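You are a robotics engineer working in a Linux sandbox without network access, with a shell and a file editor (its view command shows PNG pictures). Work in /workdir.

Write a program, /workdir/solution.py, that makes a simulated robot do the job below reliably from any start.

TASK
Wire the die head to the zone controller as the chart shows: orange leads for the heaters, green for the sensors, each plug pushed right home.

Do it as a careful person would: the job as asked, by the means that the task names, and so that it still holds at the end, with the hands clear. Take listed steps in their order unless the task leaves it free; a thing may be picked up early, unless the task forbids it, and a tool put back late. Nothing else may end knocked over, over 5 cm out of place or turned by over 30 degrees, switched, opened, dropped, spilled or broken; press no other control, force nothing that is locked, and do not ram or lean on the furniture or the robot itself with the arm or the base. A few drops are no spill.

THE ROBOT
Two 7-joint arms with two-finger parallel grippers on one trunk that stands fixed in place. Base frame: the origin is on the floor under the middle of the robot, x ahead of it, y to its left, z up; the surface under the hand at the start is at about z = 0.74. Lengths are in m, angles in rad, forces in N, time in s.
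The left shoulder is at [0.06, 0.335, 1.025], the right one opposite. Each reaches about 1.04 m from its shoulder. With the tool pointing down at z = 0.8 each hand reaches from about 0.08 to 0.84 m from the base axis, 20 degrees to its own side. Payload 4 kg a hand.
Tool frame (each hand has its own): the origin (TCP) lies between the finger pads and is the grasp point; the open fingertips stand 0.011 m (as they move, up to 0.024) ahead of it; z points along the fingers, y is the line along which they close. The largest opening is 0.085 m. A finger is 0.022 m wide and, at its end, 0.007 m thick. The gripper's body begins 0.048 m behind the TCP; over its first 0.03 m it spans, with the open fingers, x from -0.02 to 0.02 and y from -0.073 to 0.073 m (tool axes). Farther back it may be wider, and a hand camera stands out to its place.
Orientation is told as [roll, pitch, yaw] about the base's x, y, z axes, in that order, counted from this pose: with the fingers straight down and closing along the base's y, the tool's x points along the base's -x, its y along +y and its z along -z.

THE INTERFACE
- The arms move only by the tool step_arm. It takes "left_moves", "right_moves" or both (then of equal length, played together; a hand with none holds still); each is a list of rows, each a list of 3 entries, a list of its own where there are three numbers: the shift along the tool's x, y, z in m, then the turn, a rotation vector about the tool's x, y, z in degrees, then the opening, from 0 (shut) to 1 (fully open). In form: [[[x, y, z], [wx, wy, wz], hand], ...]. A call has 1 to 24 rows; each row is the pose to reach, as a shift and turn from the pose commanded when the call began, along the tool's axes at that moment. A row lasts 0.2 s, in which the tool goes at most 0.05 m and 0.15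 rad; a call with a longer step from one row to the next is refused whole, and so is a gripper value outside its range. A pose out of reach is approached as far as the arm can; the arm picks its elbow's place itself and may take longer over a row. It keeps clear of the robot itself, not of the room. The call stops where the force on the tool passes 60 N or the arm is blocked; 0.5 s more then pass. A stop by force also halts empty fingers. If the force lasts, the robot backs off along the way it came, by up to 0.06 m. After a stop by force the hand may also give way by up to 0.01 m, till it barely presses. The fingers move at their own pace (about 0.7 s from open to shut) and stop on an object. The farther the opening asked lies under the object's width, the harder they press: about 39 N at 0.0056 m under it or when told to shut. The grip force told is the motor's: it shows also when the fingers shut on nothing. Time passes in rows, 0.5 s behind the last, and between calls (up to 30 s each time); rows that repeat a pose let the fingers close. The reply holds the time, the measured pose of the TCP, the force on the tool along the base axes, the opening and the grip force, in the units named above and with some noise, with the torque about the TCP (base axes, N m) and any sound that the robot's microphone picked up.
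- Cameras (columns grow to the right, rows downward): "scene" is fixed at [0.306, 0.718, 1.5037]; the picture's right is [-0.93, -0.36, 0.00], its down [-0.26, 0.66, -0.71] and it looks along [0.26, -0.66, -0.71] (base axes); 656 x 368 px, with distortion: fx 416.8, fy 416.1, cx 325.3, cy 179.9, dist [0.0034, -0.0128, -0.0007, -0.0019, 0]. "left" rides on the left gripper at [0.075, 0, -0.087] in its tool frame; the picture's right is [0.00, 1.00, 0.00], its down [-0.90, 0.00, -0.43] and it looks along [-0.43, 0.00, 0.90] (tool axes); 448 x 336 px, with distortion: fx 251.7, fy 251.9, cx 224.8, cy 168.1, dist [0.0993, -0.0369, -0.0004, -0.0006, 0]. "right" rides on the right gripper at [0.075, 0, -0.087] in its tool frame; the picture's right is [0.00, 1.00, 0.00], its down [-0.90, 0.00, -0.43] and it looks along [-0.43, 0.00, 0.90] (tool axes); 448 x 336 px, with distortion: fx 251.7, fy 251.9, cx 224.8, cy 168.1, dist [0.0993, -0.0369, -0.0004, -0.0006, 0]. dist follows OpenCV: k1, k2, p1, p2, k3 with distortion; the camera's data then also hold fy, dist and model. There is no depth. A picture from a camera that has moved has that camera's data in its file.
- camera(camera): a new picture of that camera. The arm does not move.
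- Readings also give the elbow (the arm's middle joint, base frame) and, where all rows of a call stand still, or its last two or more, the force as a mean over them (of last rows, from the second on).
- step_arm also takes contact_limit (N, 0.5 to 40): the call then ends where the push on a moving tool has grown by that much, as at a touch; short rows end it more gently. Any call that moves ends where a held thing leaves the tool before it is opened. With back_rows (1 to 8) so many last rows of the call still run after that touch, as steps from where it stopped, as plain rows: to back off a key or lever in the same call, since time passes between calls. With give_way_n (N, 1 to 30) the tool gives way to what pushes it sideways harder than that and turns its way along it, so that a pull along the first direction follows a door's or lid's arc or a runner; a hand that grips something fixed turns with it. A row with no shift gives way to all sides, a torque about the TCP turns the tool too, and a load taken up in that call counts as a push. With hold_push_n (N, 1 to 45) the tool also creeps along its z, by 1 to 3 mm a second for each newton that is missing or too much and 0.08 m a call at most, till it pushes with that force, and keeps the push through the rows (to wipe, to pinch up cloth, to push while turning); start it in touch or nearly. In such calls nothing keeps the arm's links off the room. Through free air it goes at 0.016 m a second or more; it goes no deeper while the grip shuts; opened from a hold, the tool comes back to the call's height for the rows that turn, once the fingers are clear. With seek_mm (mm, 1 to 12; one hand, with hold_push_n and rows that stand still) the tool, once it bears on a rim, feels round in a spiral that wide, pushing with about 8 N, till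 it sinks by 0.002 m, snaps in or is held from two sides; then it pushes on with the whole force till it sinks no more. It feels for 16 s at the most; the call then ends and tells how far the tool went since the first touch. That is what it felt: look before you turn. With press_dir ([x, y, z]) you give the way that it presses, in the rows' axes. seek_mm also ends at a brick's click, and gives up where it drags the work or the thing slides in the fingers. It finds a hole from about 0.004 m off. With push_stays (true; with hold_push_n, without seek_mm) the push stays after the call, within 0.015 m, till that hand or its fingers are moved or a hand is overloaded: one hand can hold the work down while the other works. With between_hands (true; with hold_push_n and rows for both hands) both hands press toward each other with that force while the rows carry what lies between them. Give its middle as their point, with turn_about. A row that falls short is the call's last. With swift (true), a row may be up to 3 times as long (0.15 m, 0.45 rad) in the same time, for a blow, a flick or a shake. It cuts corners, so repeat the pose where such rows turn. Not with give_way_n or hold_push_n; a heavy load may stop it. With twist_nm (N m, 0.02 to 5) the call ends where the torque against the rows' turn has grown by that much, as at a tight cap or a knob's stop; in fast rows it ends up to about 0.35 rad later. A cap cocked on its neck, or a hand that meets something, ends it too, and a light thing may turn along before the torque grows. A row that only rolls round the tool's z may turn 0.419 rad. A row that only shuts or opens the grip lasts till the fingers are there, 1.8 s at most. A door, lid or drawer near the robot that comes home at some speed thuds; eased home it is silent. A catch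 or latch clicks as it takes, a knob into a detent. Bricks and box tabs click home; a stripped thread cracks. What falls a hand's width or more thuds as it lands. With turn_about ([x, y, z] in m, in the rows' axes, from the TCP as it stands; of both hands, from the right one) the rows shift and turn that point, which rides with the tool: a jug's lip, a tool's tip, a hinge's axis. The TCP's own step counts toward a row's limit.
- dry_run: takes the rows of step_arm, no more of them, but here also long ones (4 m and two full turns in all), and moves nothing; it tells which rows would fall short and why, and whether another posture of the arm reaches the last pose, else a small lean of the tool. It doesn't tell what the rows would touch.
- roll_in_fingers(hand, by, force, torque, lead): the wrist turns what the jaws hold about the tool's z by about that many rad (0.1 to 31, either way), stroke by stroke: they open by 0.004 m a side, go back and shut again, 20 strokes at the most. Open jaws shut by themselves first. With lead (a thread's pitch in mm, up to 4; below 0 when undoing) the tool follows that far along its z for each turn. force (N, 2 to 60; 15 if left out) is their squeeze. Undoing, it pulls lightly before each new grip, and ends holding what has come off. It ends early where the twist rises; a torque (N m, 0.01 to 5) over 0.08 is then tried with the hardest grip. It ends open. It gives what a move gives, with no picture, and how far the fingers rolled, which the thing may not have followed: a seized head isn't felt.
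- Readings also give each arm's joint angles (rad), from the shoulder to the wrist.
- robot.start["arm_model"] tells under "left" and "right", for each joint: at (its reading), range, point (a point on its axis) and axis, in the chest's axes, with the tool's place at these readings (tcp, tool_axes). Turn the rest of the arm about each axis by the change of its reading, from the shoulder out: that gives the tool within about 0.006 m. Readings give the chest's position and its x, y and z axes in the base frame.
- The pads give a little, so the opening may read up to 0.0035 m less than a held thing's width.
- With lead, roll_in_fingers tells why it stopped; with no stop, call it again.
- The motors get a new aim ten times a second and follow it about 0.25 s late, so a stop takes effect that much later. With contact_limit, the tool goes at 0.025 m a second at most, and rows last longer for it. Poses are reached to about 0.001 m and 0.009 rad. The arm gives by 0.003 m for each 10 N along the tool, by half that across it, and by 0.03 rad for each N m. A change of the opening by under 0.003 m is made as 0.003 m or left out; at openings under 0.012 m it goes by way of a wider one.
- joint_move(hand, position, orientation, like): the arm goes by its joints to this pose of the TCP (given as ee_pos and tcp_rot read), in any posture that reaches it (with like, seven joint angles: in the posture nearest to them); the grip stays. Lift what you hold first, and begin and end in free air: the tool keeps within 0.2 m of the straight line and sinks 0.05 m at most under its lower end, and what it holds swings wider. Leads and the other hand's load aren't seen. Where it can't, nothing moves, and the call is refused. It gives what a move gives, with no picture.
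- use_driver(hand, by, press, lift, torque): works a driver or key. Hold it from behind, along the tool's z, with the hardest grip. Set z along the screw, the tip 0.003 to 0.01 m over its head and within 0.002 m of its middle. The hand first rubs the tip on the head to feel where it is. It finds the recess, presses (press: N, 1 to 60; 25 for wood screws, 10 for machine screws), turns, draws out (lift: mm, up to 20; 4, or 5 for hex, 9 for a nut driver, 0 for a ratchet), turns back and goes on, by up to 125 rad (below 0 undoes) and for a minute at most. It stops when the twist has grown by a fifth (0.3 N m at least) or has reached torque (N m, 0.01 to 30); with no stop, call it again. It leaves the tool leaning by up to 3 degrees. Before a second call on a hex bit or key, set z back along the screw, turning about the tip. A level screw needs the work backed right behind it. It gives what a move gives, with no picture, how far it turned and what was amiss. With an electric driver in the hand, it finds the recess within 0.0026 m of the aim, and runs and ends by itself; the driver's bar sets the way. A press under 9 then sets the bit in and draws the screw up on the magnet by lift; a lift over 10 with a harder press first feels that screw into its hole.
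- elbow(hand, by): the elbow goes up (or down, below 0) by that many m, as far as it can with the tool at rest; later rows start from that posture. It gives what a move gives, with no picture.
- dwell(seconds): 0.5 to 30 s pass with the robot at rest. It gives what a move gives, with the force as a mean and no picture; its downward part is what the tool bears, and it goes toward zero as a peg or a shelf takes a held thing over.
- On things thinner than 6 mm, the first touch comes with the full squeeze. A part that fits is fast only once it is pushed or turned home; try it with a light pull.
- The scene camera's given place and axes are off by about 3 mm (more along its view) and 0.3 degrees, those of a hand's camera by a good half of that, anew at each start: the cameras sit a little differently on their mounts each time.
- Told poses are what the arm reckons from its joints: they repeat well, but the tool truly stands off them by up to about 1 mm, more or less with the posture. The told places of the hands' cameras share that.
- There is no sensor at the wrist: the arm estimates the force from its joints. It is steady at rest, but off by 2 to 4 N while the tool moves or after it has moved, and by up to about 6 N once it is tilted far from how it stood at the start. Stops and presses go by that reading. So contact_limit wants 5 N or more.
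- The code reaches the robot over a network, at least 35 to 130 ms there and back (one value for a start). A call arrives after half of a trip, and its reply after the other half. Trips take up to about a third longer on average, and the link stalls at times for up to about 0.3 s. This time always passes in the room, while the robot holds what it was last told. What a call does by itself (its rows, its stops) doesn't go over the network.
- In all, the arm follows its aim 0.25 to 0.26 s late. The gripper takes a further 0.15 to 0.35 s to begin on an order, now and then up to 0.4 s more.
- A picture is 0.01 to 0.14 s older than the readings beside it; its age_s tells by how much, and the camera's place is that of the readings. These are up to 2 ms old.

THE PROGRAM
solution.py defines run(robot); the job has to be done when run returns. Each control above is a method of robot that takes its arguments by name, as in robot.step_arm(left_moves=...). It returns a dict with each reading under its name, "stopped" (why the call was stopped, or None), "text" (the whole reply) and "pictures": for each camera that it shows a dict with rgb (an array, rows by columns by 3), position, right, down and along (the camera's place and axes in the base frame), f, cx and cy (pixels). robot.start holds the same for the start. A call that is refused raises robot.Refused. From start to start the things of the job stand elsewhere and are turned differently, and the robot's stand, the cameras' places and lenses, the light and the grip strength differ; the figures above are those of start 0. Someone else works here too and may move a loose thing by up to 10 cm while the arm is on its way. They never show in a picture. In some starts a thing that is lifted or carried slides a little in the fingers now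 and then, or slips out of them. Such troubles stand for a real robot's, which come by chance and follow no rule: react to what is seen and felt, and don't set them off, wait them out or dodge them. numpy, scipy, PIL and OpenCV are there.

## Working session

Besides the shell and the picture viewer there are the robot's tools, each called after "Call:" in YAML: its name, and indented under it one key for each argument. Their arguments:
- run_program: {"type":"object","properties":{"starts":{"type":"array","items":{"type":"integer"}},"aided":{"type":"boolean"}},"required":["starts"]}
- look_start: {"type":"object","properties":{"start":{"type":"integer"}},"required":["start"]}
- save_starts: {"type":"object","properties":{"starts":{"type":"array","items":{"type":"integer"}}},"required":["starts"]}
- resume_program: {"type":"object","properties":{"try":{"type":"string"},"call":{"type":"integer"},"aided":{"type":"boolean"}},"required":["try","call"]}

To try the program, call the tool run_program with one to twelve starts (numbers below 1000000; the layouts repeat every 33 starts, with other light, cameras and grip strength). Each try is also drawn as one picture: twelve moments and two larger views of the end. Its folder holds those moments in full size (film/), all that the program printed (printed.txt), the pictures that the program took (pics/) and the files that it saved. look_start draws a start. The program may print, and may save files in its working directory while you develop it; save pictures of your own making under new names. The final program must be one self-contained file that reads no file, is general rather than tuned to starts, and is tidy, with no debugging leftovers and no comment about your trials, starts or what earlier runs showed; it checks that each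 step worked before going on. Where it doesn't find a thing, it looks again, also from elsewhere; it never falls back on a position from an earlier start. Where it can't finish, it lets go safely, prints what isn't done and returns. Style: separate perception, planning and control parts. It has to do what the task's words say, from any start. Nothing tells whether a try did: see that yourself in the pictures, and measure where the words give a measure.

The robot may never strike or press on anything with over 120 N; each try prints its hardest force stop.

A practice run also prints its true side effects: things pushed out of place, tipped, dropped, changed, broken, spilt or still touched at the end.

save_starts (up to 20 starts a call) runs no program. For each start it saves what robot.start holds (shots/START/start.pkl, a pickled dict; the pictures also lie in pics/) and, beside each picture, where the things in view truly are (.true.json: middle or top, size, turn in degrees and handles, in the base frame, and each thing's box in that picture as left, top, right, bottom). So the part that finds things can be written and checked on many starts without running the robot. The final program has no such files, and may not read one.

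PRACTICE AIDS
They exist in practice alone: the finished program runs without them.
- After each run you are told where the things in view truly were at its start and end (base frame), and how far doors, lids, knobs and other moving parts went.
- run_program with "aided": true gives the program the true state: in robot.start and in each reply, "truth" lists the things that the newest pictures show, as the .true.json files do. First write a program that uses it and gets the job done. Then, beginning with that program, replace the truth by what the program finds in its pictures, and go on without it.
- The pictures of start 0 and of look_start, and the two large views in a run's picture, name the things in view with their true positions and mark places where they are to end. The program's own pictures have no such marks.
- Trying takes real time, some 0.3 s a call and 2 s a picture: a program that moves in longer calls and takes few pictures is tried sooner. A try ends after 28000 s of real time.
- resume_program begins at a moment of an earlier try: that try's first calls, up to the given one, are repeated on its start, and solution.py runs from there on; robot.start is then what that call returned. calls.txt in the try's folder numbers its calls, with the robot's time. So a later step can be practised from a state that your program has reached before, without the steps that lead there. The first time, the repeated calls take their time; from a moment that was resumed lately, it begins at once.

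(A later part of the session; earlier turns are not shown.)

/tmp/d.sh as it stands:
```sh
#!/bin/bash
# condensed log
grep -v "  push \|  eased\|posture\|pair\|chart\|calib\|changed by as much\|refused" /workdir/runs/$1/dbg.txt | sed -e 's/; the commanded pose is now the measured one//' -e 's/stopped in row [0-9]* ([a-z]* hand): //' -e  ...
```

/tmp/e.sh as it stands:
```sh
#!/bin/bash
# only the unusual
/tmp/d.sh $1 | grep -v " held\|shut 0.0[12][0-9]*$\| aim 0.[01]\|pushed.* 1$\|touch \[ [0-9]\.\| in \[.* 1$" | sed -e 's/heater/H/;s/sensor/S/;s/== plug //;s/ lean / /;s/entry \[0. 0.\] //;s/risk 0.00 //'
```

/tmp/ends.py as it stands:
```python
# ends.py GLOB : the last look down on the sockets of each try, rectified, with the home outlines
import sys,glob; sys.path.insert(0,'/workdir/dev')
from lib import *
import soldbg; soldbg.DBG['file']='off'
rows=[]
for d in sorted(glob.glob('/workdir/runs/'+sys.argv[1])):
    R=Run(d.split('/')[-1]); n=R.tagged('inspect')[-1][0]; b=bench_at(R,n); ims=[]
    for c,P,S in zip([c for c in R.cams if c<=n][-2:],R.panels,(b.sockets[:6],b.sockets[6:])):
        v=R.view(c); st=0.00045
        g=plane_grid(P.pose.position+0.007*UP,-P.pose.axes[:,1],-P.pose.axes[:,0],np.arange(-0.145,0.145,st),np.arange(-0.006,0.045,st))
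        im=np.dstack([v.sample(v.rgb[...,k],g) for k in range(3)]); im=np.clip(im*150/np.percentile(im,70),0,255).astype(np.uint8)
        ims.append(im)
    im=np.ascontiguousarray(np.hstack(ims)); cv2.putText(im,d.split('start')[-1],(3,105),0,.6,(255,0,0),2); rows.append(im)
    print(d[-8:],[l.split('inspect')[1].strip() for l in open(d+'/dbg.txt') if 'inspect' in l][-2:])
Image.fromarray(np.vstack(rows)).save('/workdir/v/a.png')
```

Call:
run_program:
  starts: [275,308,173,201,172,141,147,86,109,112,104,116]

```text
start 275: the program ran to its end; ended at 1332 s after 771 calls; force stops 0; side effects: none; picture: runs/025_start275/film.png
truly, at the start (base frame, m): orange heater lead middle [0.481, 0.327, 0.744]; orange heater plug middle [0.622, 0.321, 0.749], turned -98.0 degrees; orange heater plug middle [0.61, 0.234, 0.749], turned -98.0 degrees; green sensor lead middle [0.416, 0.149, 0.743]; green sensor plug middle [0.532, 0.255, 0.747], turned -60.0 degrees; green sensor plug middle [0.564, 0.174, 0.747], turned -70.0 degrees; orange heater lead middle [0.4, 0.05, 0.743]; orange heater plug middle [0.541, 0.112, 0.749], turned -83.0 degrees; orange heater plug middle [0.552, 0.024, 0.749], turned -83.0 degrees; green sensor lead middle [0.458, -0.092, 0.743]; green sensor plug middle [0.595, -0.021, 0.747], turned -79.0 degrees; green sensor plug middle [0.611, -0.106, 0.747], turned -79.0 degrees; orange heater lead middle [0.42, -0.263, 0.743]; orange heater plug middle [0.529, -0.153, 0.749], turned -62.0 degrees; orange heater plug middle [0.567, -0.23, 0.749], turned -63.0 degrees; green sensor lead middle [0.481, -0.319, 0.743]
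truly, at the end (base frame, m): orange heater lead middle [0.549, 0.058, 0.778]; orange heater plug middle [0.652, 0.183, 0.79], turned -90.0 degrees; orange heater plug middle [0.652, -0.045, 0.79], turned -90.0 degrees; green sensor lead middle [0.556, 0.035, 0.782]; green sensor plug middle [0.652, 0.137, 0.79], turned -90.0 degrees; green sensor plug middle [0.652, -0.091, 0.79], turned -90.0 degrees; orange heater lead middle [0.564, 0.061, 0.77]; orange heater plug middle [0.652, 0.275, 0.79], turned -90.0 degrees; orange heater plug middle [0.652, -0.137, 0.79], turned -91.0 degrees; green sensor lead middle [0.561, 0.017, 0.767]; green sensor plug middle [0.653, 0.229, 0.79], turned -90.0 degrees; green sensor plug middle [0.652, -0.183, 0.79], turned -90.0 degrees; orange heater lead middle [0.555, -0.055, 0.768]; orange heater plug middle [0.652, 0.091, 0.79], turned -90.0 degrees; orange heater plug middle [0.652, -0.229, 0.79], turned -91.0 degrees; green sensor lead middle [0.542, -0.122, 0.769]
fails 0 shifts 8 extra pushes 1
All plugs are home.

start 308: the program ran to its end; ended at 1244 s after 744 calls; force stops 0; side effects: none; picture: runs/025_start308/film.png
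truly, at the start (base frame, m): orange heater lead middle [0.481, 0.327, 0.744]; orange heater plug middle [0.622, 0.321, 0.749], turned -98.0 degrees; orange heater plug middle [0.61, 0.234, 0.749], turned -98.0 degrees; green sensor lead middle [0.416, 0.149, 0.743]; green sensor plug middle [0.532, 0.255, 0.747], turned -60.0 degrees; green sensor plug middle [0.564, 0.174, 0.747], turned -70.0 degrees; orange heater lead middle [0.4, 0.05, 0.743]; orange heater plug middle [0.541, 0.112, 0.749], turned -83.0 degrees; orange heater plug middle [0.552, 0.024, 0.749], turned -83.0 degrees; green sensor lead middle [0.458, -0.092, 0.743]; green sensor plug middle [0.595, -0.021, 0.747], turned -79.0 degrees; green sensor plug middle [0.611, -0.106, 0.747], turned -79.0 degrees; orange heater lead middle [0.42, -0.263, 0.743]; orange heater plug middle [0.529, -0.153, 0.749], turned -62.0 degrees; orange heater plug middle [0.567, -0.23, 0.749], turned -63.0 degrees; green sensor lead middle [0.481, -0.319, 0.743]
truly, at the end (base frame, m): orange heater lead middle [0.55, 0.046, 0.778]; orange heater plug middle [0.652, 0.183, 0.79], turned -90.0 degrees; orange heater plug middle [0.652, -0.045, 0.79], turned -90.0 degrees; green sensor lead middle [0.561, 0.021, 0.788]; green sensor plug middle [0.653, 0.137, 0.79], turned -90.0 degrees; green sensor plug middle [0.652, -0.091, 0.79], turned -90.0 degrees; orange heater lead middle [0.567, 0.06, 0.772]; orange heater plug middle [0.652, 0.275, 0.79], turned -89.0 degrees; orange heater plug middle [0.652, -0.137, 0.79], turned -90.0 degrees; green sensor lead middle [0.56, 0.016, 0.767]; green sensor plug middle [0.653, 0.229, 0.79], turned -90.0 degrees; green sensor plug middle [0.652, -0.183, 0.79], turned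 -90.0 degrees; orange heater lead middle [0.559, -0.055, 0.769]; orange heater plug middle [0.652, 0.091, 0.79], turned -90.0 degrees; orange heater plug middle [0.652, -0.229, 0.79], turned -90.0 degrees; green sensor lead middle [0.542, -0.121, 0.767]
fails 0 shifts 8 extra pushes 1
All plugs are home.

start 173: the program ran to its end; ended at 1170 s after 716 calls; force stops 0; side effects: none; picture: runs/025_start173/film.png
truly, at the start (base frame, m): orange heater lead middle [0.499, 0.286, 0.743]; orange heater plug middle [0.639, 0.348, 0.749], turned -82.0 degrees; orange heater plug middle [0.651, 0.263, 0.749], turned -82.0 degrees; green sensor lead middle [0.4, 0.105, 0.743]; green sensor plug middle [0.545, 0.158, 0.747], turned -81.0 degrees; green sensor plug middle [0.549, 0.071, 0.747], turned -86.0 degrees; orange heater lead middle [0.398, -0.013, 0.743]; orange heater plug middle [0.542, 0.025, 0.749], turned -84.0 degrees; orange heater plug middle [0.548, -0.06, 0.749], turned -96.0 degrees; green sensor lead middle [0.304, -0.15, 0.742]; green sensor plug middle [0.452, -0.107, 0.747], turned -89.0 degrees; green sensor plug middle [0.452, -0.193, 0.747], turned -90.0 degrees; orange heater lead middle [0.358, -0.261, 0.743]; orange heater plug middle [0.513, -0.253, 0.749], turned -105.0 degrees; orange heater plug middle [0.49, -0.337, 0.749], turned -105.0 degrees; green sensor lead middle [0.369, -0.416, 0.743]
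truly, at the end (base frame, m): orange heater lead middle [0.487, -0.029, 0.769]; orange heater plug middle [0.602, -0.145, 0.79], turned -90.0 degrees; orange heater plug middle [0.602, 0.083, 0.79], turned -90.0 degrees; green sensor lead middle [0.505, -0.076, 0.772]; green sensor plug middle [0.602, 0.129, 0.79], turned -90.0 degrees; green sensor plug middle [0.602, -0.283, 0.79], turned -90.0 degrees; orange heater lead middle [0.542, -0.043, 0.765]; orange heater plug middle [0.602, -0.237, 0.79], turned -91.0 degrees; orange heater plug middle [0.602, 0.175, 0.789], turned -90.0 degrees; green sensor lead middle [0.467, -0.075, 0.757]; green sensor plug middle [0.602, 0.037, 0.79], turned -90.0 degrees; green sensor plug middle [0.602, -0.191, 0.79], turned -90.0 degrees; orange heater lead middle [0.48, -0.17, 0.762]; orange heater plug middle [0.602, -0.009, 0.79], turned -90.0 degrees; orange heater plug middle [0.602, -0.329, 0.79], turned -90.0 degrees; green sensor lead middle [0.492, -0.216, 0.775]
fails 0 shifts 8 extra pushes 0
All plugs are home.

start 201: the program ran to its end; ended at 1014 s after 662 calls; force stops 0; side effects: none; picture: runs/025_start201/film.png
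truly, at the start (base frame, m): orange heater lead middle [0.495, 0.319, 0.743]; orange heater plug middle [0.633, 0.387, 0.749], turned -80.0 degrees; orange heater plug middle [0.647, 0.301, 0.749], turned -80.0 degrees; green sensor lead middle [0.441, 0.165, 0.743]; green sensor plug middle [0.593, 0.192, 0.747], turned -96.0 degrees; green sensor plug middle [0.584, 0.107, 0.747], turned -96.0 degrees; orange heater lead middle [0.467, 0.02, 0.743]; orange heater plug middle [0.614, 0.066, 0.749], turned -89.0 degrees; orange heater plug middle [0.615, -0.021, 0.749], turned -89.0 degrees; green sensor lead middle [0.468, -0.101, 0.743]; green sensor plug middle [0.618, -0.069, 0.747], turned -94.0 degrees; green sensor plug middle [0.612, -0.155, 0.747], turned -94.0 degrees; orange heater lead middle [0.381, -0.227, 0.743]; orange heater plug middle [0.532, -0.199, 0.749], turned -96.0 degrees; orange heater plug middle [0.523, -0.285, 0.749], turned -96.0 degrees; green sensor lead middle [0.529, -0.503, 0.743]
truly, at the end (base frame, m): orange heater lead middle [0.54, 0.026, 0.765]; orange heater plug middle [0.652, -0.095, 0.79], turned -90.0 degrees; orange heater plug middle [0.652, 0.133, 0.79], turned -90.0 degrees; green sensor lead middle [0.557, -0.028, 0.766]; green sensor plug middle [0.652, 0.179, 0.79], turned -90.0 degrees; green sensor plug middle [0.652, -0.233, 0.79], turned -90.0 degrees; orange heater lead middle [0.559, 0.02, 0.761]; orange heater plug middle [0.652, 0.225, 0.79], turned -90.0 degrees; orange heater plug middle [0.652, -0.187, 0.79], turned -90.0 degrees; green sensor lead middle [0.518, -0.03, 0.757]; green sensor plug middle [0.652, 0.087, 0.79], turned -90.0 degrees; green sensor plug middle [0.652, -0.141, 0.79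], turned -90.0 degrees; orange heater lead middle [0.529, -0.12, 0.762]; orange heater plug middle [0.652, 0.041, 0.79], turned -90.0 degrees; orange heater plug middle [0.652, -0.279, 0.79], turned -90.0 degrees; green sensor lead middle [0.53, -0.163, 0.763]
fails 0 shifts 5 extra pushes 1
All plugs are home.

start 172: the program ran to its end; ended at 1205 s after 739 calls; force stops 0; side effects: none; picture: runs/025_start172/film.png
truly, at the start (base frame, m): orange heater lead middle [0.518, 0.422, 0.743]; orange heater plug middle [0.642, 0.513, 0.749], turned -70.0 degrees; orange heater plug middle [0.671, 0.432, 0.749], turned -70.0 degrees; green sensor lead middle [0.416, 0.229, 0.743]; green sensor plug middle [0.564, 0.296, 0.747], turned -78.0 degrees; green sensor plug middle [0.56, 0.208, 0.747], turned -82.0 degrees; orange heater lead middle [0.397, 0.133, 0.743]; orange heater plug middle [0.536, 0.166, 0.749], turned -98.0 degrees; orange heater plug middle [0.551, 0.08, 0.749], turned -95.0 degrees; green sensor lead middle [0.411, -0.047, 0.743]; green sensor plug middle [0.552, 0.012, 0.747], turned -83.0 degrees; green sensor plug middle [0.562, -0.073, 0.747], turned -83.0 degrees; orange heater lead middle [0.395, -0.206, 0.743]; orange heater plug middle [0.533, -0.141, 0.749], turned -81.0 degrees; orange heater plug middle [0.547, -0.226, 0.749], turned -81.0 degrees; green sensor lead middle [0.458, -0.326, 0.743]
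truly, at the end (base frame, m): orange heater lead middle [0.559, 0.119, 0.78]; orange heater plug middle [0.652, -0.087, 0.79], turned -90.0 degrees; orange heater plug middle [0.652, 0.325, 0.79], turned -90.0 degrees; green sensor lead middle [0.516, 0.067, 0.765]; green sensor plug middle [0.652, 0.187, 0.79], turned -90.0 degrees; green sensor plug middle [0.652, -0.041, 0.79], turned -90.0 degrees; orange heater lead middle [0.53, -0.015, 0.76]; orange heater plug middle [0.652, 0.141, 0.79], turned -90.0 degrees; orange heater plug middle [0.652, -0.178, 0.79], turned -92.0 degrees; green sensor lead middle [0.557, 0.073, 0.765]; green sensor plug middle [0.652, 0.279, 0.79], turned -90.0 degrees; green sensor plug middle [0.652, -0.133, 0.79], turned -90.0 degrees; orange heater lead middle [0.541, 0.112, 0.761]; orange heater plug middle [0.652, 0.005, 0.79], turned -90.0 degrees; orange heater plug middle [0.652, 0.233, 0.79], turned -90.0 degrees; green sensor lead middle [0.546, -0.066, 0.773]
fails 1 shifts 8 extra pushes 0
All plugs are home.

start 141: the program ran to its end; ended at 1043 s after 684 calls; force stops 0; side effects: none; picture: runs/025_start141/film.png
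truly, at the start (base frame, m): orange heater lead middle [0.599, 0.431, 0.743]; orange heater plug middle [0.752, 0.443, 0.749], turned -102.0 degrees; orange heater plug middle [0.734, 0.358, 0.749], turned -102.0 degrees; green sensor lead middle [0.491, 0.197, 0.743]; green sensor plug middle [0.634, 0.248, 0.747], turned -84.0 degrees; green sensor plug middle [0.644, 0.162, 0.747], turned -84.0 degrees; orange heater lead middle [0.467, 0.158, 0.743]; orange heater plug middle [0.613, 0.205, 0.749], turned -88.0 degrees; orange heater plug middle [0.615, 0.119, 0.749], turned -88.0 degrees; green sensor lead middle [0.398, 0.012, 0.742]; green sensor plug middle [0.543, 0.063, 0.747], turned -87.0 degrees; green sensor plug middle [0.548, -0.023, 0.747], turned -87.0 degrees; orange heater lead middle [0.468, -0.169, 0.743]; orange heater plug middle [0.622, -0.169, 0.749], turned -107.0 degrees; orange heater plug middle [0.597, -0.252, 0.749], turned -107.0 degrees; green sensor lead middle [0.518, -0.321, 0.743]
truly, at the end (base frame, m): orange heater lead middle [0.609, 0.068, 0.774]; orange heater plug middle [0.702, -0.137, 0.79], turned -90.0 degrees; orange heater plug middle [0.702, 0.275, 0.79], turned -90.0 degrees; green sensor lead middle [0.608, 0.022, 0.766]; green sensor plug middle [0.703, 0.229, 0.79], turned -90.0 degrees; green sensor plug middle [0.702, -0.183, 0.79], turned -90.0 degrees; orange heater lead middle [0.566, 0.068, 0.76]; orange heater plug middle [0.702, 0.183, 0.79], turned -90.0 degrees; orange heater plug middle [0.702, -0.045, 0.79], turned -90.0 degrees; green sensor lead middle [0.568, 0.025, 0.757]; green sensor plug middle [0.702, 0.137, 0.79], turned -90.0 degrees; green sensor plug middle [0.702, -0.091,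 0.79], turned -90.0 degrees; orange heater lead middle [0.579, -0.065, 0.767]; orange heater plug middle [0.702, 0.091, 0.79], turned -90.0 degrees; orange heater plug middle [0.702, -0.229, 0.79], turned -90.0 degrees; green sensor lead middle [0.593, -0.115, 0.777]
fails 0 shifts 6 extra pushes 1
All plugs are home.

start 147: the program ran to its end; ended at 1462 s after 919 calls; force stops 0; side effects: none; picture: runs/025_start147/film.png
truly, at the start (base frame, m): orange heater lead middle [0.408, 0.305, 0.744]; orange heater plug middle [0.531, 0.4, 0.749], turned -67.0 degrees; orange heater plug middle [0.56, 0.316, 0.749], turned -69.0 degrees; green sensor lead middle [0.403, 0.202, 0.743]; green sensor plug middle [0.54, 0.257, 0.747], turned -86.0 degrees; green sensor plug middle [0.559, 0.174, 0.747], turned -85.0 degrees; orange heater lead middle [0.431, 0.086, 0.743]; orange heater plug middle [0.584, 0.108, 0.749], turned -95.0 degrees; orange heater plug middle [0.57, 0.023, 0.749], turned -101.0 degrees; green sensor lead middle [0.374, -0.017, 0.743]; green sensor plug middle [0.523, -0.025, 0.747], turned -105.0 degrees; green sensor plug middle [0.503, -0.108, 0.747], turned -112.0 degrees; orange heater lead middle [0.461, -0.201, 0.743]; orange heater plug middle [0.609, -0.16, 0.749], turned -91.0 degrees; orange heater plug middle [0.608, -0.246, 0.749], turned -91.0 degrees; green sensor lead middle [0.392, -0.368, 0.743]
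truly, at the end (base frame, m): orange heater lead middle [0.596, 0.087, 0.794]; orange heater plug middle [0.652, -0.137, 0.789], turned -91.0 degrees; orange heater plug middle [0.652, 0.275, 0.79], turned -90.0 degrees; green sensor lead middle [0.561, 0.02, 0.782]; green sensor plug middle [0.652, 0.229, 0.79], turned -90.0 degrees; green sensor plug middle [0.652, -0.183, 0.79], turned -90.0 degrees; orange heater lead middle [0.533, 0.077, 0.763]; orange heater plug middle [0.651, 0.183, 0.79], turned -90.0 degrees; orange heater plug middle [0.652, -0.045, 0.79], turned -90.0 degrees; green sensor lead middle [0.516, 0.023, 0.76]; green sensor plug middle [0.652, 0.137, 0.79], turned -90.0 degrees; green sensor plug middle [0.652, -0.091, 0.79], turned -90.0 degrees; orange heater lead middle [0.53, -0.071, 0.763]; orange heater plug middle [0.652, 0.091, 0.79], turned -90.0 degrees; orange heater plug middle [0.652, -0.229, 0.79], turned -90.0 degrees; green sensor lead middle [0.548, -0.12, 0.781]
fails 10 shifts 5 extra pushes 2
All plugs are home.

start 86: the program ran to its end; ended at 1038 s after 638 calls; force stops 0; side effects: none; picture: runs/025_start86/film.png
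truly, at the start (base frame, m): orange heater lead middle [0.588, 0.518, 0.743]; orange heater plug middle [0.738, 0.486, 0.749], turned -118.0 degrees; orange heater plug middle [0.697, 0.41, 0.749], turned -118.0 degrees; green sensor lead middle [0.436, 0.201, 0.743]; green sensor plug middle [0.558, 0.297, 0.747], turned -70.0 degrees; green sensor plug middle [0.588, 0.217, 0.747], turned -74.0 degrees; orange heater lead middle [0.453, 0.116, 0.744]; orange heater plug middle [0.596, 0.15, 0.749], turned -89.0 degrees; orange heater plug middle [0.604, 0.08, 0.749], turned -97.0 degrees; green sensor lead middle [0.372, -0.013, 0.742]; green sensor plug middle [0.517, 0.038, 0.747], turned -87.0 degrees; green sensor plug middle [0.522, -0.048, 0.747], turned -87.0 degrees; orange heater lead middle [0.433, -0.18, 0.744]; orange heater plug middle [0.576, -0.121, 0.749], turned -81.0 degrees; orange heater plug middle [0.582, -0.206, 0.749], turned -94.0 degrees; green sensor lead middle [0.492, -0.267, 0.743]
truly, at the end (base frame, m): orange heater lead middle [0.515, 0.12, 0.764]; orange heater plug middle [0.652, 0.233, 0.79], turned -90.0 degrees; orange heater plug middle [0.652, 0.005, 0.79], turned -90.0 degrees; green sensor lead middle [0.556, 0.072, 0.769]; green sensor plug middle [0.653, 0.279, 0.79], turned -90.0 degrees; green sensor plug middle [0.652, -0.133, 0.79], turned -90.0 degrees; orange heater lead middle [0.555, 0.116, 0.768]; orange heater plug middle [0.652, 0.325, 0.79], turned -90.0 degrees; orange heater plug middle [0.652, -0.087, 0.79], turned -90.0 degrees; green sensor lead middle [0.517, 0.074, 0.758]; green sensor plug middle [0.653, 0.187, 0.79], turned -90.0 degrees; green sensor plug middle [0.652, -0.041, 0.79],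 turned -90.0 degrees; orange heater lead middle [0.53, -0.02, 0.761]; orange heater plug middle [0.652, 0.141, 0.79], turned -90.0 degrees; orange heater plug middle [0.652, -0.179, 0.79], turned -90.0 degrees; green sensor lead middle [0.542, -0.066, 0.775]
fails 0 shifts 5 extra pushes 0
All plugs are home.

start 109: the program ran to its end; ended at 945 s after 630 calls; force stops 0; side effects: none; picture: runs/025_start109/film.png
truly, at the start (base frame, m): orange heater lead middle [0.492, 0.246, 0.744]; orange heater plug middle [0.604, 0.36, 0.749], turned -59.0 degrees; orange heater plug middle [0.635, 0.279, 0.749], turned -65.0 degrees; green sensor lead middle [0.52, 0.139, 0.744]; green sensor plug middle [0.66, 0.199, 0.747], turned -83.0 degrees; green sensor plug middle [0.672, 0.114, 0.747], turned -84.0 degrees; orange heater lead middle [0.458, 0.004, 0.743]; orange heater plug middle [0.605, 0.051, 0.749], turned -90.0 degrees; orange heater plug middle [0.606, -0.035, 0.749], turned -90.0 degrees; green sensor lead middle [0.497, -0.045, 0.743]; green sensor plug middle [0.644, -0.086, 0.747], turned -120.0 degrees; green sensor plug middle [0.6, -0.16, 0.747], turned -120.0 degrees; orange heater lead middle [0.517, -0.342, 0.743]; orange heater plug middle [0.65, -0.265, 0.749], turned -76.0 degrees; orange heater plug middle [0.67, -0.349, 0.749], turned -76.0 degrees; green sensor lead middle [0.376, -0.441, 0.74]
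truly, at the end (base frame, m): orange heater lead middle [0.594, 0.032, 0.764]; orange heater plug middle [0.702, -0.095, 0.79], turned -90.0 degrees; orange heater plug middle [0.702, 0.133, 0.79], turned -90.0 degrees; green sensor lead middle [0.607, -0.024, 0.765]; green sensor plug middle [0.703, 0.179, 0.79], turned -90.0 degrees; green sensor plug middle [0.702, -0.233, 0.79], turned -90.0 degrees; orange heater lead middle [0.617, 0.02, 0.765]; orange heater plug middle [0.702, 0.225, 0.79], turned -90.0 degrees; orange heater plug middle [0.702, -0.187, 0.79], turned -91.0 degrees; green sensor lead middle [0.612, -0.061, 0.767]; green sensor plug middle [0.702, 0.087, 0.79], turned -90.0 degrees; green sensor plug middle [0.702, -0.141, 0.79], turned -90.0 degrees; orange heater lead middle [0.579, -0.12, 0.761]; orange heater plug middle [0.702, 0.041, 0.79], turned -90.0 degrees; orange heater plug middle [0.702, -0.279, 0.789], turned -90.0 degrees; green sensor lead middle [0.579, -0.166, 0.765]
fails 0 shifts 4 extra pushes 1
All plugs are home.

start 112: the program ran to its end; ended at 1012 s after 660 calls; force stops 0; side effects: none; picture: runs/025_start112/film.png
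truly, at the start (base frame, m): orange heater lead middle [0.576, 0.391, 0.743]; orange heater plug middle [0.702, 0.479, 0.749], turned -72.0 degrees; orange heater plug middle [0.729, 0.396, 0.749], turned -72.0 degrees; green sensor lead middle [0.426, 0.213, 0.743]; green sensor plug middle [0.552, 0.301, 0.747], turned -71.0 degrees; green sensor plug middle [0.58, 0.219, 0.747], turned -71.0 degrees; orange heater lead middle [0.452, 0.08, 0.743]; orange heater plug middle [0.579, 0.162, 0.749], turned -75.0 degrees; orange heater plug middle [0.606, 0.085, 0.749], turned -73.0 degrees; green sensor lead middle [0.459, 0.052, 0.745]; green sensor plug middle [0.608, 0.027, 0.747], turned -122.0 degrees; green sensor plug middle [0.574, -0.053, 0.747], turned -111.0 degrees; orange heater lead middle [0.452, -0.182, 0.743]; orange heater plug middle [0.598, -0.132, 0.749], turned -88.0 degrees; orange heater plug middle [0.601, -0.219, 0.749], turned -88.0 degrees; green sensor lead middle [0.558, -0.363, 0.743]
truly, at the end (base frame, m): orange heater lead middle [0.56, 0.119, 0.773]; orange heater plug middle [0.652, -0.087, 0.79], turned -90.0 degrees; orange heater plug middle [0.652, 0.325, 0.79], turned -90.0 degrees; green sensor lead middle [0.556, 0.073, 0.77]; green sensor plug middle [0.653, 0.279, 0.79], turned -90.0 degrees; green sensor plug middle [0.652, -0.133, 0.79], turned -90.0 degrees; orange heater lead middle [0.525, 0.087, 0.759]; orange heater plug middle [0.652, 0.233, 0.79], turned -90.0 degrees; orange heater plug middle [0.652, 0.005, 0.79], turned -90.0 degrees; green sensor lead middle [0.539, 0.08, 0.761]; green sensor plug middle [0.652, -0.041, 0.79], turned -90.0 degrees; green sensor plug middle [0.652, 0.187, 0.79],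 turned -90.0 degrees; orange heater lead middle [0.53, -0.019, 0.762]; orange heater plug middle [0.652, 0.141, 0.79], turned -90.0 degrees; orange heater plug middle [0.652, -0.179, 0.79], turned -90.0 degrees; green sensor lead middle [0.542, -0.066, 0.775]
fails 0 shifts 5 extra pushes 1
All plugs are home.

start 104: the program ran to its end; ended at 955 s after 602 calls; force stops 0; side effects: none; picture: runs/025_start104/film.png
truly, at the start (base frame, m): orange heater lead middle [0.47, 0.226, 0.743]; orange heater plug middle [0.579, 0.334, 0.749], turned -62.0 degrees; orange heater plug middle [0.62, 0.257, 0.749], turned -62.0 degrees; green sensor lead middle [0.441, 0.095, 0.743]; green sensor plug middle [0.586, 0.147, 0.747], turned -87.0 degrees; green sensor plug middle [0.591, 0.061, 0.747], turned -87.0 degrees; orange heater lead middle [0.457, -0.017, 0.743]; orange heater plug middle [0.608, 0.015, 0.749], turned -95.0 degrees; orange heater plug middle [0.6, -0.072, 0.749], turned -95.0 degrees; green sensor lead middle [0.378, -0.121, 0.743]; green sensor plug middle [0.532, -0.111, 0.747], turned -103.0 degrees; green sensor plug middle [0.513, -0.195, 0.747], turned -103.0 degrees; orange heater lead middle [0.359, -0.269, 0.743]; orange heater plug middle [0.514, -0.248, 0.749], turned -97.0 degrees; orange heater plug middle [0.495, -0.327, 0.749], turned -94.0 degrees; green sensor lead middle [0.386, -0.375, 0.743]
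truly, at the end (base frame, m): orange heater lead middle [0.541, -0.031, 0.763]; orange heater plug middle [0.652, -0.145, 0.789], turned -90.0 degrees; orange heater plug middle [0.652, 0.083, 0.79], turned -90.0 degrees; green sensor lead middle [0.521, -0.063, 0.758]; green sensor plug middle [0.652, 0.037, 0.79], turned -90.0 degrees; green sensor plug middle [0.652, -0.191, 0.79], turned -90.0 degrees; orange heater lead middle [0.562, -0.027, 0.769]; orange heater plug middle [0.652, 0.175, 0.79], turned -90.0 degrees; orange heater plug middle [0.651, -0.237, 0.79], turned -90.0 degrees; green sensor lead middle [0.567, -0.056, 0.77]; green sensor plug middle [0.652, 0.129, 0.79], turned -90.0 degrees; green sensor plug middle [0.652, -0.283, 0.79], turned -91.0 degrees; orange heater lead middle [0.556, -0.154, 0.769]; orange heater plug middle [0.652, -0.009, 0.79], turned -90.0 degrees; orange heater plug middle [0.652, -0.329, 0.79], turned -90.0 degrees; green sensor lead middle [0.544, -0.223, 0.768]
fails 1 shifts 1 extra pushes 1
All plugs are home.

start 116: the program ran to its end; ended at 894 s after 598 calls; force stops 0; side effects: none; picture: runs/025_start116/film.png
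truly, at the start (base frame, m): orange heater lead middle [0.47, 0.325, 0.743]; orange heater plug middle [0.622, 0.346, 0.749], turned -99.0 degrees; orange heater plug middle [0.609, 0.26, 0.749], turned -99.0 degrees; green sensor lead middle [0.515, 0.18, 0.743]; green sensor plug middle [0.666, 0.209, 0.747], turned -95.0 degrees; green sensor plug middle [0.659, 0.123, 0.747], turned -95.0 degrees; orange heater lead middle [0.504, 0.054, 0.743]; orange heater plug middle [0.656, 0.074, 0.749], turned -99.0 degrees; orange heater plug middle [0.643, -0.011, 0.749], turned -99.0 degrees; green sensor lead middle [0.47, -0.095, 0.743]; green sensor plug middle [0.622, -0.074, 0.747], turned -99.0 degrees; green sensor plug middle [0.609, -0.159, 0.747], turned -99.0 degrees; orange heater lead middle [0.528, -0.327, 0.744]; orange heater plug middle [0.66, -0.257, 0.749], turned -83.0 degrees; orange heater plug middle [0.671, -0.343, 0.749], turned -83.0 degrees; green sensor lead middle [0.445, -0.362, 0.743]
truly, at the end (base frame, m): orange heater lead middle [0.566, 0.018, 0.761]; orange heater plug middle [0.702, 0.133, 0.79], turned -90.0 degrees; orange heater plug middle [0.702, -0.095, 0.79], turned -90.0 degrees; green sensor lead middle [0.607, -0.027, 0.767]; green sensor plug middle [0.702, 0.179, 0.79], turned -90.0 degrees; green sensor plug middle [0.702, -0.233, 0.79], turned -90.0 degrees; orange heater lead middle [0.607, 0.02, 0.764]; orange heater plug middle [0.702, 0.225, 0.79], turned -90.0 degrees; orange heater plug middle [0.702, -0.187, 0.79], turned -90.0 degrees; green sensor lead middle [0.567, -0.026, 0.757]; green sensor plug middle [0.702, 0.087, 0.79], turned -90.0 degrees; green sensor plug middle [0.702, -0.141, 0.79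], turned -90.0 degrees; orange heater lead middle [0.583, -0.126, 0.761]; orange heater plug middle [0.702, 0.041, 0.79], turned -90.0 degrees; orange heater plug middle [0.702, -0.279, 0.791], turned -90.0 degrees; green sensor lead middle [0.579, -0.165, 0.763]
fails 0 shifts 3 extra pushes 0
All plugs are home.
```

```bash
cd /workdir; python3 /tmp/ends.py '025*'; /tmp/e.sh 025_start147 | cut -c1-170 | head -150
```

```text
start104 ['[[0.4, 1.3, 0.5, 0.4, 0.3, 0.1], [0.7, 1.2, 0.8, 0.2, 0.9, 0.7]]', '[[1.2, 0.4, 1.6, 1.2, 1.4, 1.0], [-1.0, -0.7, -0.7, -0.4, -0.5, -0.6]]']
start109 ['[[-0.0, 0.2, 0.0, 0.4, 0.2, 0.1], [-0.6, 0.3, 0.1, -0.3, 0.4, 0.6]]', '[[0.0, -0.0, 0.1, -0.3, 0.1, -0.8], [2.2, 1.5, 0.6, 1.0, 1.0, 0.2]]']
start112 ['[[0.1, 0.2, -0.1, -0.3, -0.1, -0.6], [0.9, 1.0, 0.0, -0.1, 0.1, -0.4]]', '[[-0.1, -0.3, -0.0, -0.2, 0.1, -0.8], [1.6, 1.4, 0.1, 0.6, 0.5, 0.5]]']
start116 ['[[-0.9, -0.1, -0.5, -0.4, -0.3, -0.6], [-0.3, 0.2, -0.7, -0.9, -0.6, -1.3]]', '[[0.5, 0.4, 0.5, -0.0, 0.9, 0.2], [0.4, 0.5, -0.3, -0.6, -0.3, -0.5]]']
start141 ['[[0.1, 0.5, 0.2, 0.4, 0.1, 0.0], [0.4, 1.0, 0.7, 0.1, 0.8, 0.6]]', '[[0.5, 0.3, 0.4, 0.4, 0.8, 0.2], [0.3, -0.1, -0.8, -0.4, -0.2, -0.3]]']
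start147 ['[[0.2, 0.0, 0.3, -0.1, 0.0, -0.2], [-0.7, 0.3, -0.2, -0.3, 0.1, -0.3]]', '[[0.5, 0.3, 1.4, -0.0, 0.8, 0.2], [0.6, -0.1, -0.4, -0.2, -0.1, 0.0]]']
start172 ['[[0.6, 1.6, 0.7, 0.8, 0.3, 0.2], [0.6, 0.9, 0.4, 0.1, 0.9, 0.2]]', '[[0.7, 0.6, 0.7, 0.5, 1.3, 0.4], [0.4, 0.2, -0.7, -0.5, 0.5, -0.9]]']
start173 ['[[0.1, 0.0, 0.3, 0.0, 0.7, -0.1], [-1.1, 0.6, -0.4, -0.8, 0.1, -0.7]]', '[[0.8, 0.5, 0.8, 0.4, 0.9, 0.4], [0.4, 0.2, -0.7, -0.9, -0.4, -0.6]]']
start201 ['[[-0.3, 0.0, -0.1, 0.1, 0.1, -0.0], [0.1, 0.5, 0.2, -0.1, 0.3, 0.1]]', '[[0.8, 0.6, 0.8, 0.1, 0.5, -0.0], [1.1, 0.7, -0.3, -0.4, 0.3, 0.2]]']
start275 ['[[-0.0, -0.1, 0.0, 0.3, 0.3, 0.0], [-0.2, 0.6, -0.2, -0.2, 0.3, -0.1]]', '[[0.6, 0.2, 0.6, -0.1, 0.2, -0.1], [1.1, 0.6, 0.3, -0.1, 0.8, 0.6]]']
start308 ['[[-0.4, 0.0, -0.4, 0.0, -0.0, -0.0], [-1.3, -0.1, -0.8, -0.7, -0.2, -1.2]]', '[[0.5, -0.0, 0.1, -0.5, -0.0, -0.7], [1.5, 1.1, 0.1, 0.3, 0.7, 0.7]]']
_start86 ['[[-0.1, 0.1, 0.0, -0.2, 0.5, -0.3], [-0.4, 0.3, -0.0, -0.9, -0.3, -0.6]]', '[[0.3, 0.2, 0.4, 0.2, 0.8, 0.4], [0.7, 0.1, -0.2, -0.4, -0.2, -0.2]]']
#30 0 H [-0.08 0.108] -5 -> [-0.258 0.12 ] right 12 cost 1.85
#58 moved 1 [-0.094 0.02] [-0.12 0.03] 0 0.03 
#58 9 S [-0.163 -0.107] -22 -> 7 left 12 cost 0.57
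#100 10 S [-0.14 -0.024] -13 -> 3 left 12 cost -7.02
#118 touch [10.5 -0.2 -0.4] [-4. -0. -1.]
#141 11 S [-0.107 0.174] 6 -> [-0.188 0.21 ] right 12 entry [20. 0.] risk 0.10 cost 1.38
#170 0 H [-0.25 0.123] 3 -> 2 right 22 cost 0.68
#212 1 H [-0.121 0.028] 15 -> 6 right 12 cost -7.00
#250 4 H [-0.055 -0.16 ] -1 -> 4 right 12 cost 0.52
#289 5 H [-0.055 -0.245] -43 -> 10 right 12 cost -6.98
#328 11 S [-0.175 0.209] 23 -> 9 right 12 cost 0.52
#346 touch [12.5 -0.1 -0.3] [-1. -1. 0.]
#347 SEEK 5 [ 5.5 -0.1 -0.1] 0
#367 moved 2 [-0.134 0.40] [-0.14 0.39] 55 0.03 
#367 moved 8 [-0.12 0.25] [-0.10 0.257 ] 52 0.03 
#367 3 H [-0.108 0.315] 67 -> 0 left 12 entry [20. 0.] risk 0.10 cost -5.43
#408 moved 8 [-0.10 0.257 ] [-0.08 0.26] 74 0.11 
#408 8 S [-0.088 0.265] 74 -> [-0.157 0.24 ] right 22 entry [ 0. 45.] risk 0.32 cost 2.49
#417 FAILED
#427 moved 8 [-0.08 0.26] [-0.05 0.23] 44 0.04 
#427 2 H [-0.143 0.392] 64 -> 8 left 12 cost -6.59
#469 6 S [-0.123 -0.333] -3 -> 11 right 12 cost 0.74
#508 7 S [-0.127 -0.42 ] -6 -> 5 right 12 cost -6.73
#547 8 S [-0.059 0.233] 56 -> [-0.119 0.07 ] left 22 entry [-30. -25.] CORD risk 1.88 cost 3.44
#550 cord aim -0.004
#556 shut 0.0028
#558 TUG [1.6 5.9 1.3]
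#562 FAILED
#572 moved 8 [-0.05 0.23] [-0.05 0.22] 57 0.05 
#572 8 S [-0.058 0.223] 57 -> [-0.197 -0.015] left 3 CORD risk 1.13 cost 1.65
#580 shut 0.0024
#596 moved 8 [-0.13 0.18] [-0.09 0.16] -105 0.16 
#596 8 S [-0.098 0.166] -105 -> [-0.169 0.182] left 12 PIN risk 2.30 cost 5.35
#599 FAILED
#609 8 S [-0.097 0.166] 76 -> [-0.252 0.028] right 3 CORD cost -2.18
#612 cord aim -0.014
#616 shut 0.0
#619 FAILED
#629 8 S [-0.097 0.166] 75 -> [-0.241 0.063] left 3 entry [20. 0.] CORD risk 0.10 cost -1.45
#632 cord aim -0.009
#637 shut 0.0
#640 FAILED
#650 8 S [-0.097 0.166] 75 -> [-0.252 0.027] right 3 CORD cost -0.47
#653 cord aim -0.013
#657 shut 0.0
#660 FAILED
#670 8 S [-0.098 0.166] 74 -> [-0.241 0.063] left 3 entry [20. 0.] CORD risk 0.10 cost 0.20
#673 cord aim -0.009
#678 shut 0.0
#681 FAILED
#691 8 S [-0.097 0.166] 73 -> [-0.252 0.028] right 3 CORD cost 1.22
#694 cord aim -0.014
#698 shut 0.0
#701 FAILED
#711 8 S [-0.098 0.166] 75 -> 1 right 33 risk 3.81 cost 7.01
#714 aim 0.36 3.9 6 
#720 CORRECT 3.3
#724 TUG [ 2.1 -3.1 -1.6]
#725 TUG [ 2.3 -3.1 -2.2]
#726 TUG [ 2. -4. -2.1]
#731 FAILED
#741 moved 8 [-0.09 0.16] [-0.101 0.20] 69 0.07 
#741 8 S [-0.101 0.205] 69 -> [-0.106 0.041] left 3 entry [ 0. 25.] CORD risk 0.23 cost -0.11
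#750 shut 0.0024
#767 moved 8 [-0.13 0.14] [-0.12 0.16] 78 0.12 
#767 8 S [-0.127 0.162] 78 -> 1 left 22 risk 1.00 cost -1.42
#770 aim 0.43 2.1 5 
#780 TUG [ 1.1 -3. 0.6]
#781 TUG [ 1.5 -5.4 -1. ]
#791 FAILED
#801 moved 8 [-0.12 0.16] [-0.12 0.17] 102 0.16 
#801 8 S [-0.122 0.174] 102 -> [-0.247 0.099] left 33 entry [-30. -25.] risk 0.30 cost 0.99
#804 aim 0.31 7.5 3 
#830 moved 8 [-0.25 0.09] [-0.24 0.11] 121 0.04 
#830 8 S [-0.246 0.114] 121 -> 1 left 12 entry [ 0. 25.] risk 0.23 cost -4.40
#840 CORRECT 2.6
#875 inspect [[1.9, 0.2, 0.1, 0.0, -0.0, -0.1], [-0.9, -0.1, -0.2, -0.3, -0.1, -0.2]]
#879 THUMB H socket 1 of the controller 1.9 [0.1 0.3 0.4] 0.0108
#885 pushed [4.4 0. 0.1] [-20. 0. 2.] 0
#891 inspect [[0.6, 0.3, 2.7, 0.0, 0.5, -0.0], [0.7, 0.2, 0.6, 0.1, -0.0, 0.1]]
#895 THUMB H socket 2 of the die head 2.3 [0.1 0.1 0.8] 0.0108
#900 pushed [ 4.4 -0.7 0.4] [-19. -2. 1.] 0
#919 inspect [[0.2, 0.0, 0.3, -0.1, 0.0, -0.2], [-0.7, 0.3, -0.2, -0.3, 0.1, -0.3]]
#919 inspect [[0.5, 0.3, 1.4, -0.0, 0.8, 0.2], [0.6, -0.1, -0.4, -0.2, -0.1, 0.0]]
```

View /workdir/v/a.png

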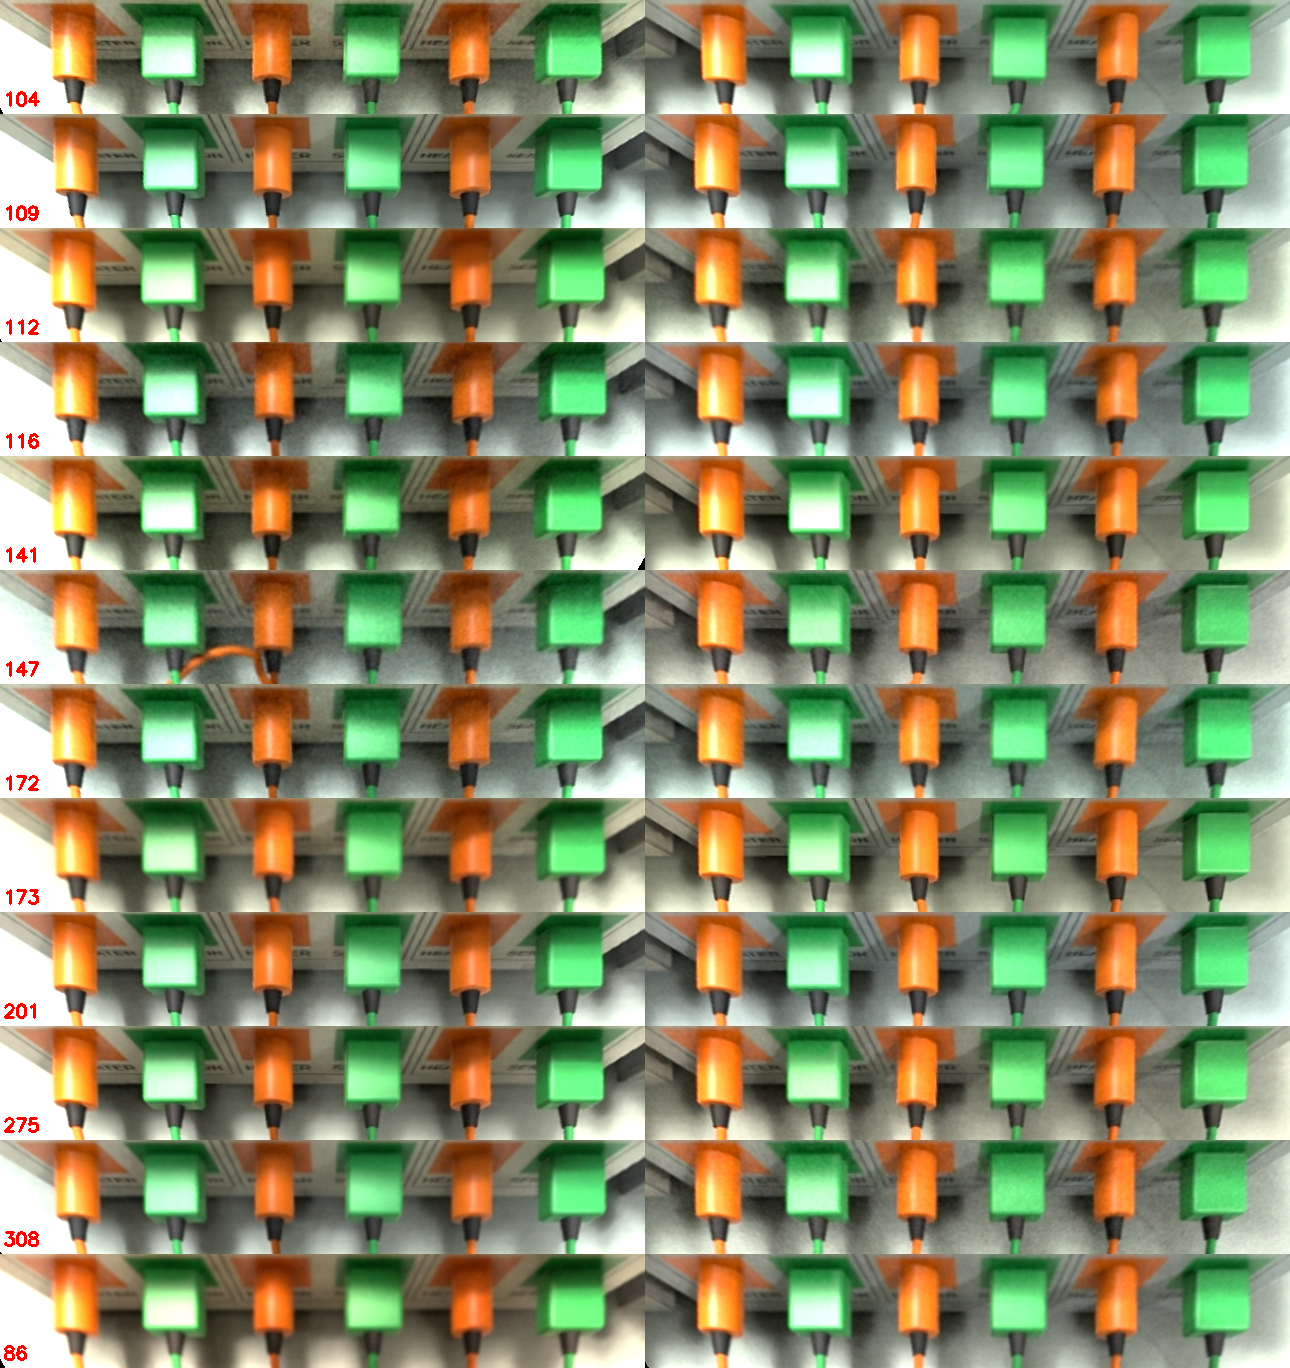

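```bash
cd /workdir; cat /tmp/mos.py; python3 /tmp/mos.py 025_start147 599,612,632,714; cat dev/src/40_cords.py
```

```text
import sys; sys.path.insert(0,'/workdir/dev')
from lib import *
R=Run(sys.argv[1]); mid=R.panels[0].pose.toward(R.panels[1].pose,.5).position
S=R.tagged('survey'); want=list(map(int,sys.argv[2].split(','))) if len(sys.argv)>2 else [n for n,d in S]
step=float(sys.argv[3]) if len(sys.argv)>3 else 0.0018
ims=[]; yw=0.54; x1=0.1
def px(p): p=np.atleast_2d(p); return np.c_[(yw-(p[:,1]-mid[1]))/step,(x1-(p[:,0]-mid[0]))/step]
for w in want:
    n,d=min(S,key=lambda s:abs(s[0]-w))
    cams=[c for c in R.cams if c<=n][-d[0]:]
    im=mosaic([R.view(c) for c in cams[:6]],mid,step,x0=-0.35,x1=x1,yw=yw)
    ov=np.full_like(im,40)
    for k,pts in enumerate(d[2]):
        o=np.argsort(pts[:,2]); q=px(pts[o]).astype(int); ok=(q[:,0]>=0)&(q[:,0]<im.shape[1]-1)&(q[:,1]>=0)&(q[:,1]<im.shape[0]-1)
        col=cv2.applyColorMap((np.clip((pts[o,2]-0.74)/0.08,0,1)*225+30).astype(np.uint8)[:,None],cv2.COLORMAP_TURBO)[:,0,::-1] if len(pts) else np.zeros((0,3))
        for dx in(0,1):
            for dy in (0,1): ov[q[ok,1]+dy,q[ok,0]+dx]=col[ok]
    for i,(kind,pose,sock,cord,seen,partner) in enumerate(d[1]):
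        h=cv2.convexHull(px(pose.to_base(np.r_[plug_body(kind),[[0.026,0,0]]])).astype(np.int32))
        cv2.polylines(ov,[h],True,(255,0,0) if not seen and sock is None else (255,150,0) if kind is HEATER else (0,255,0),1)
        cv2.putText(ov,str(i),tuple(px(pose.position)[0].astype(int)+(6,-6)),0,.4,(255,255,255))
        if sock is None and cord is not None: cv2.polylines(ov,[px(cord).astype(np.int32)],False,(255,255,255),1)
    cv2.putText(im,str(n),(3,14),0,.5,(255,255,0)); ims.append(np.hstack([im,ov]))
Image.fromarray(np.vstack(ims)).save('/workdir/v/a.png')
# ----------------------------------------------------------------------------------------------------------------------
# Perception: cords
# ----------------------------------------------------------------------------------------------------------------------

def find_cords(views, origin, plugs):
    """For each kind, the points that have its colour in all views, but for the plugs. `origin` lies on the table."""
    ticks = np.arange(-0.36, 0.1, 0.003), np.arange(-0.6, 0.6, 0.003), np.arange(0.002, 0.085, 0.003)
    cells = np.indices([len(tick) for tick in ticks]).reshape(3, -1).T
    points = origin.to_base(np.stack([tick[index] for tick, index in zip(ticks, cells.T)], axis=1))
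    for view in views:
        empty = view.sample((view.clear > 0.5) * (1.0 - np.maximum(*view.tinged.values())), points) > 0.85
        cells, points = cells[~empty], points[~empty]
    pixels = [view.project(points) for view in views]
    cords = {}
    for kind in KINDS:
        bodies = [plug.pose.to_base(1.25 * plug_body(kind)) for plug in plugs if plug.kind is kind]
        seen = np.array([sample_at(view.clear_of(bodies), at) > 0.99 for view, at in zip(views, pixels)])
        colour = seen * np.array([sample_at(cv2.GaussianBlur(colour_share(view.warmth, kind), (0, 0), 1.0), at)
                                  for view, at in zip(views, pixels)])
        enough = (colour > 0.2).sum(axis=0) >= np.clip(seen.sum(axis=0), 2, 3)
        strength = np.zeros([len(tick) for tick in ticks], np.float32)
        strength[tuple(cells.T)] = enough * colour.sum(axis=0) / np.maximum(seen.sum(axis=0), 1)
        strongest = ndimage.maximum_filter(strength, (3, 3, 7))
        cords[kind] = points[enough & (strength[tuple(cells.T)] > 0.85 * strongest[tuple(cells.T)])]
    return cords


def offset_to_cord(points, place, direction, reach):
    """How far to the side of a place the nearby points of a cord lie; None where there are none."""
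    distances = np.linalg.norm((points - place) * (1.0, 1.0, 0.6), axis=1)
    near = distances < reach
    if not near.any():
        return None
    offset = np.average(points[near] - place, axis=0, weights=np.exp(-(distances[near] / 0.005) ** 2))
    return offset - (offset @ direction) * direction


def trace_cord(cords, kind, pose, step=0.008):
    """The line of points that a cord follows from the boot of the plug at this pose, also under other cords."""
    line, direction = [pose.to_base([-kind.tail_length, 0.0, 0.0])], -pose.axes[:, 0]
    gaps = hidden = 0
    while gaps < 4 and hidden < 12 and len(line) * step < CORD_LENGTH:
        ahead = line[-1] + step * direction
        offset = offset_to_cord(cords[kind], ahead, direction, 0.006 + 0.002 * gaps)
        hidden = hidden + 1 if offset is None else 0
        if offset is None:
            offset = offset_to_cord(cords[kind.other], ahead + CORD_WIDTH * UP, direction, 0.005)
        gaps = gaps + 1 if offset is None else 0
        if offset is not None:
            ahead, direction = ahead + offset, direction + (0.2 if hidden else 0.5) * offset / step
            direction /= np.linalg.norm(direction)
        line.append(ahead)
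    return np.array(line[:len(line) - gaps])


def cord_beside(view, kind, tool):
    """How far along a tool's y a close view shows the nearest cord of this kind; None where it shows none."""
    sides = np.arange(-0.024, 0.025, 0.001)
    lines = tool.to_base([[(x, y, 0.015) for x in np.linspace(-0.008, 0.008, 9)] for y in sides])
    shares = ndimage.gaussian_filter(colour_share(view.sample(view.warmth, lines), kind).mean(axis=1), 1.5)
    return min(sides[(shares > 0.3) & (shares == ndimage.maximum_filter(shares, 5))], key=abs, default=None)


def pairing_doubt(first, second):
    """Near 0 where two plugs lie side by side and their cords run into each other; up to 3 where nothing fits."""
    along, across, _ = np.abs(first.pose.to_local(second.pose.position))
    apart = along / 0.05 + across / 0.3 + first.pose.angle(second.pose) / 0.5
    loose_ends = [np.linalg.norm(other.cord - plug.cord[-1], axis=1).min()
                  for plug, other in ((first, second), (second, first))]
    return min(apart, 1.5) + min(sum(loose_ends) / 0.15, 1.5)
```

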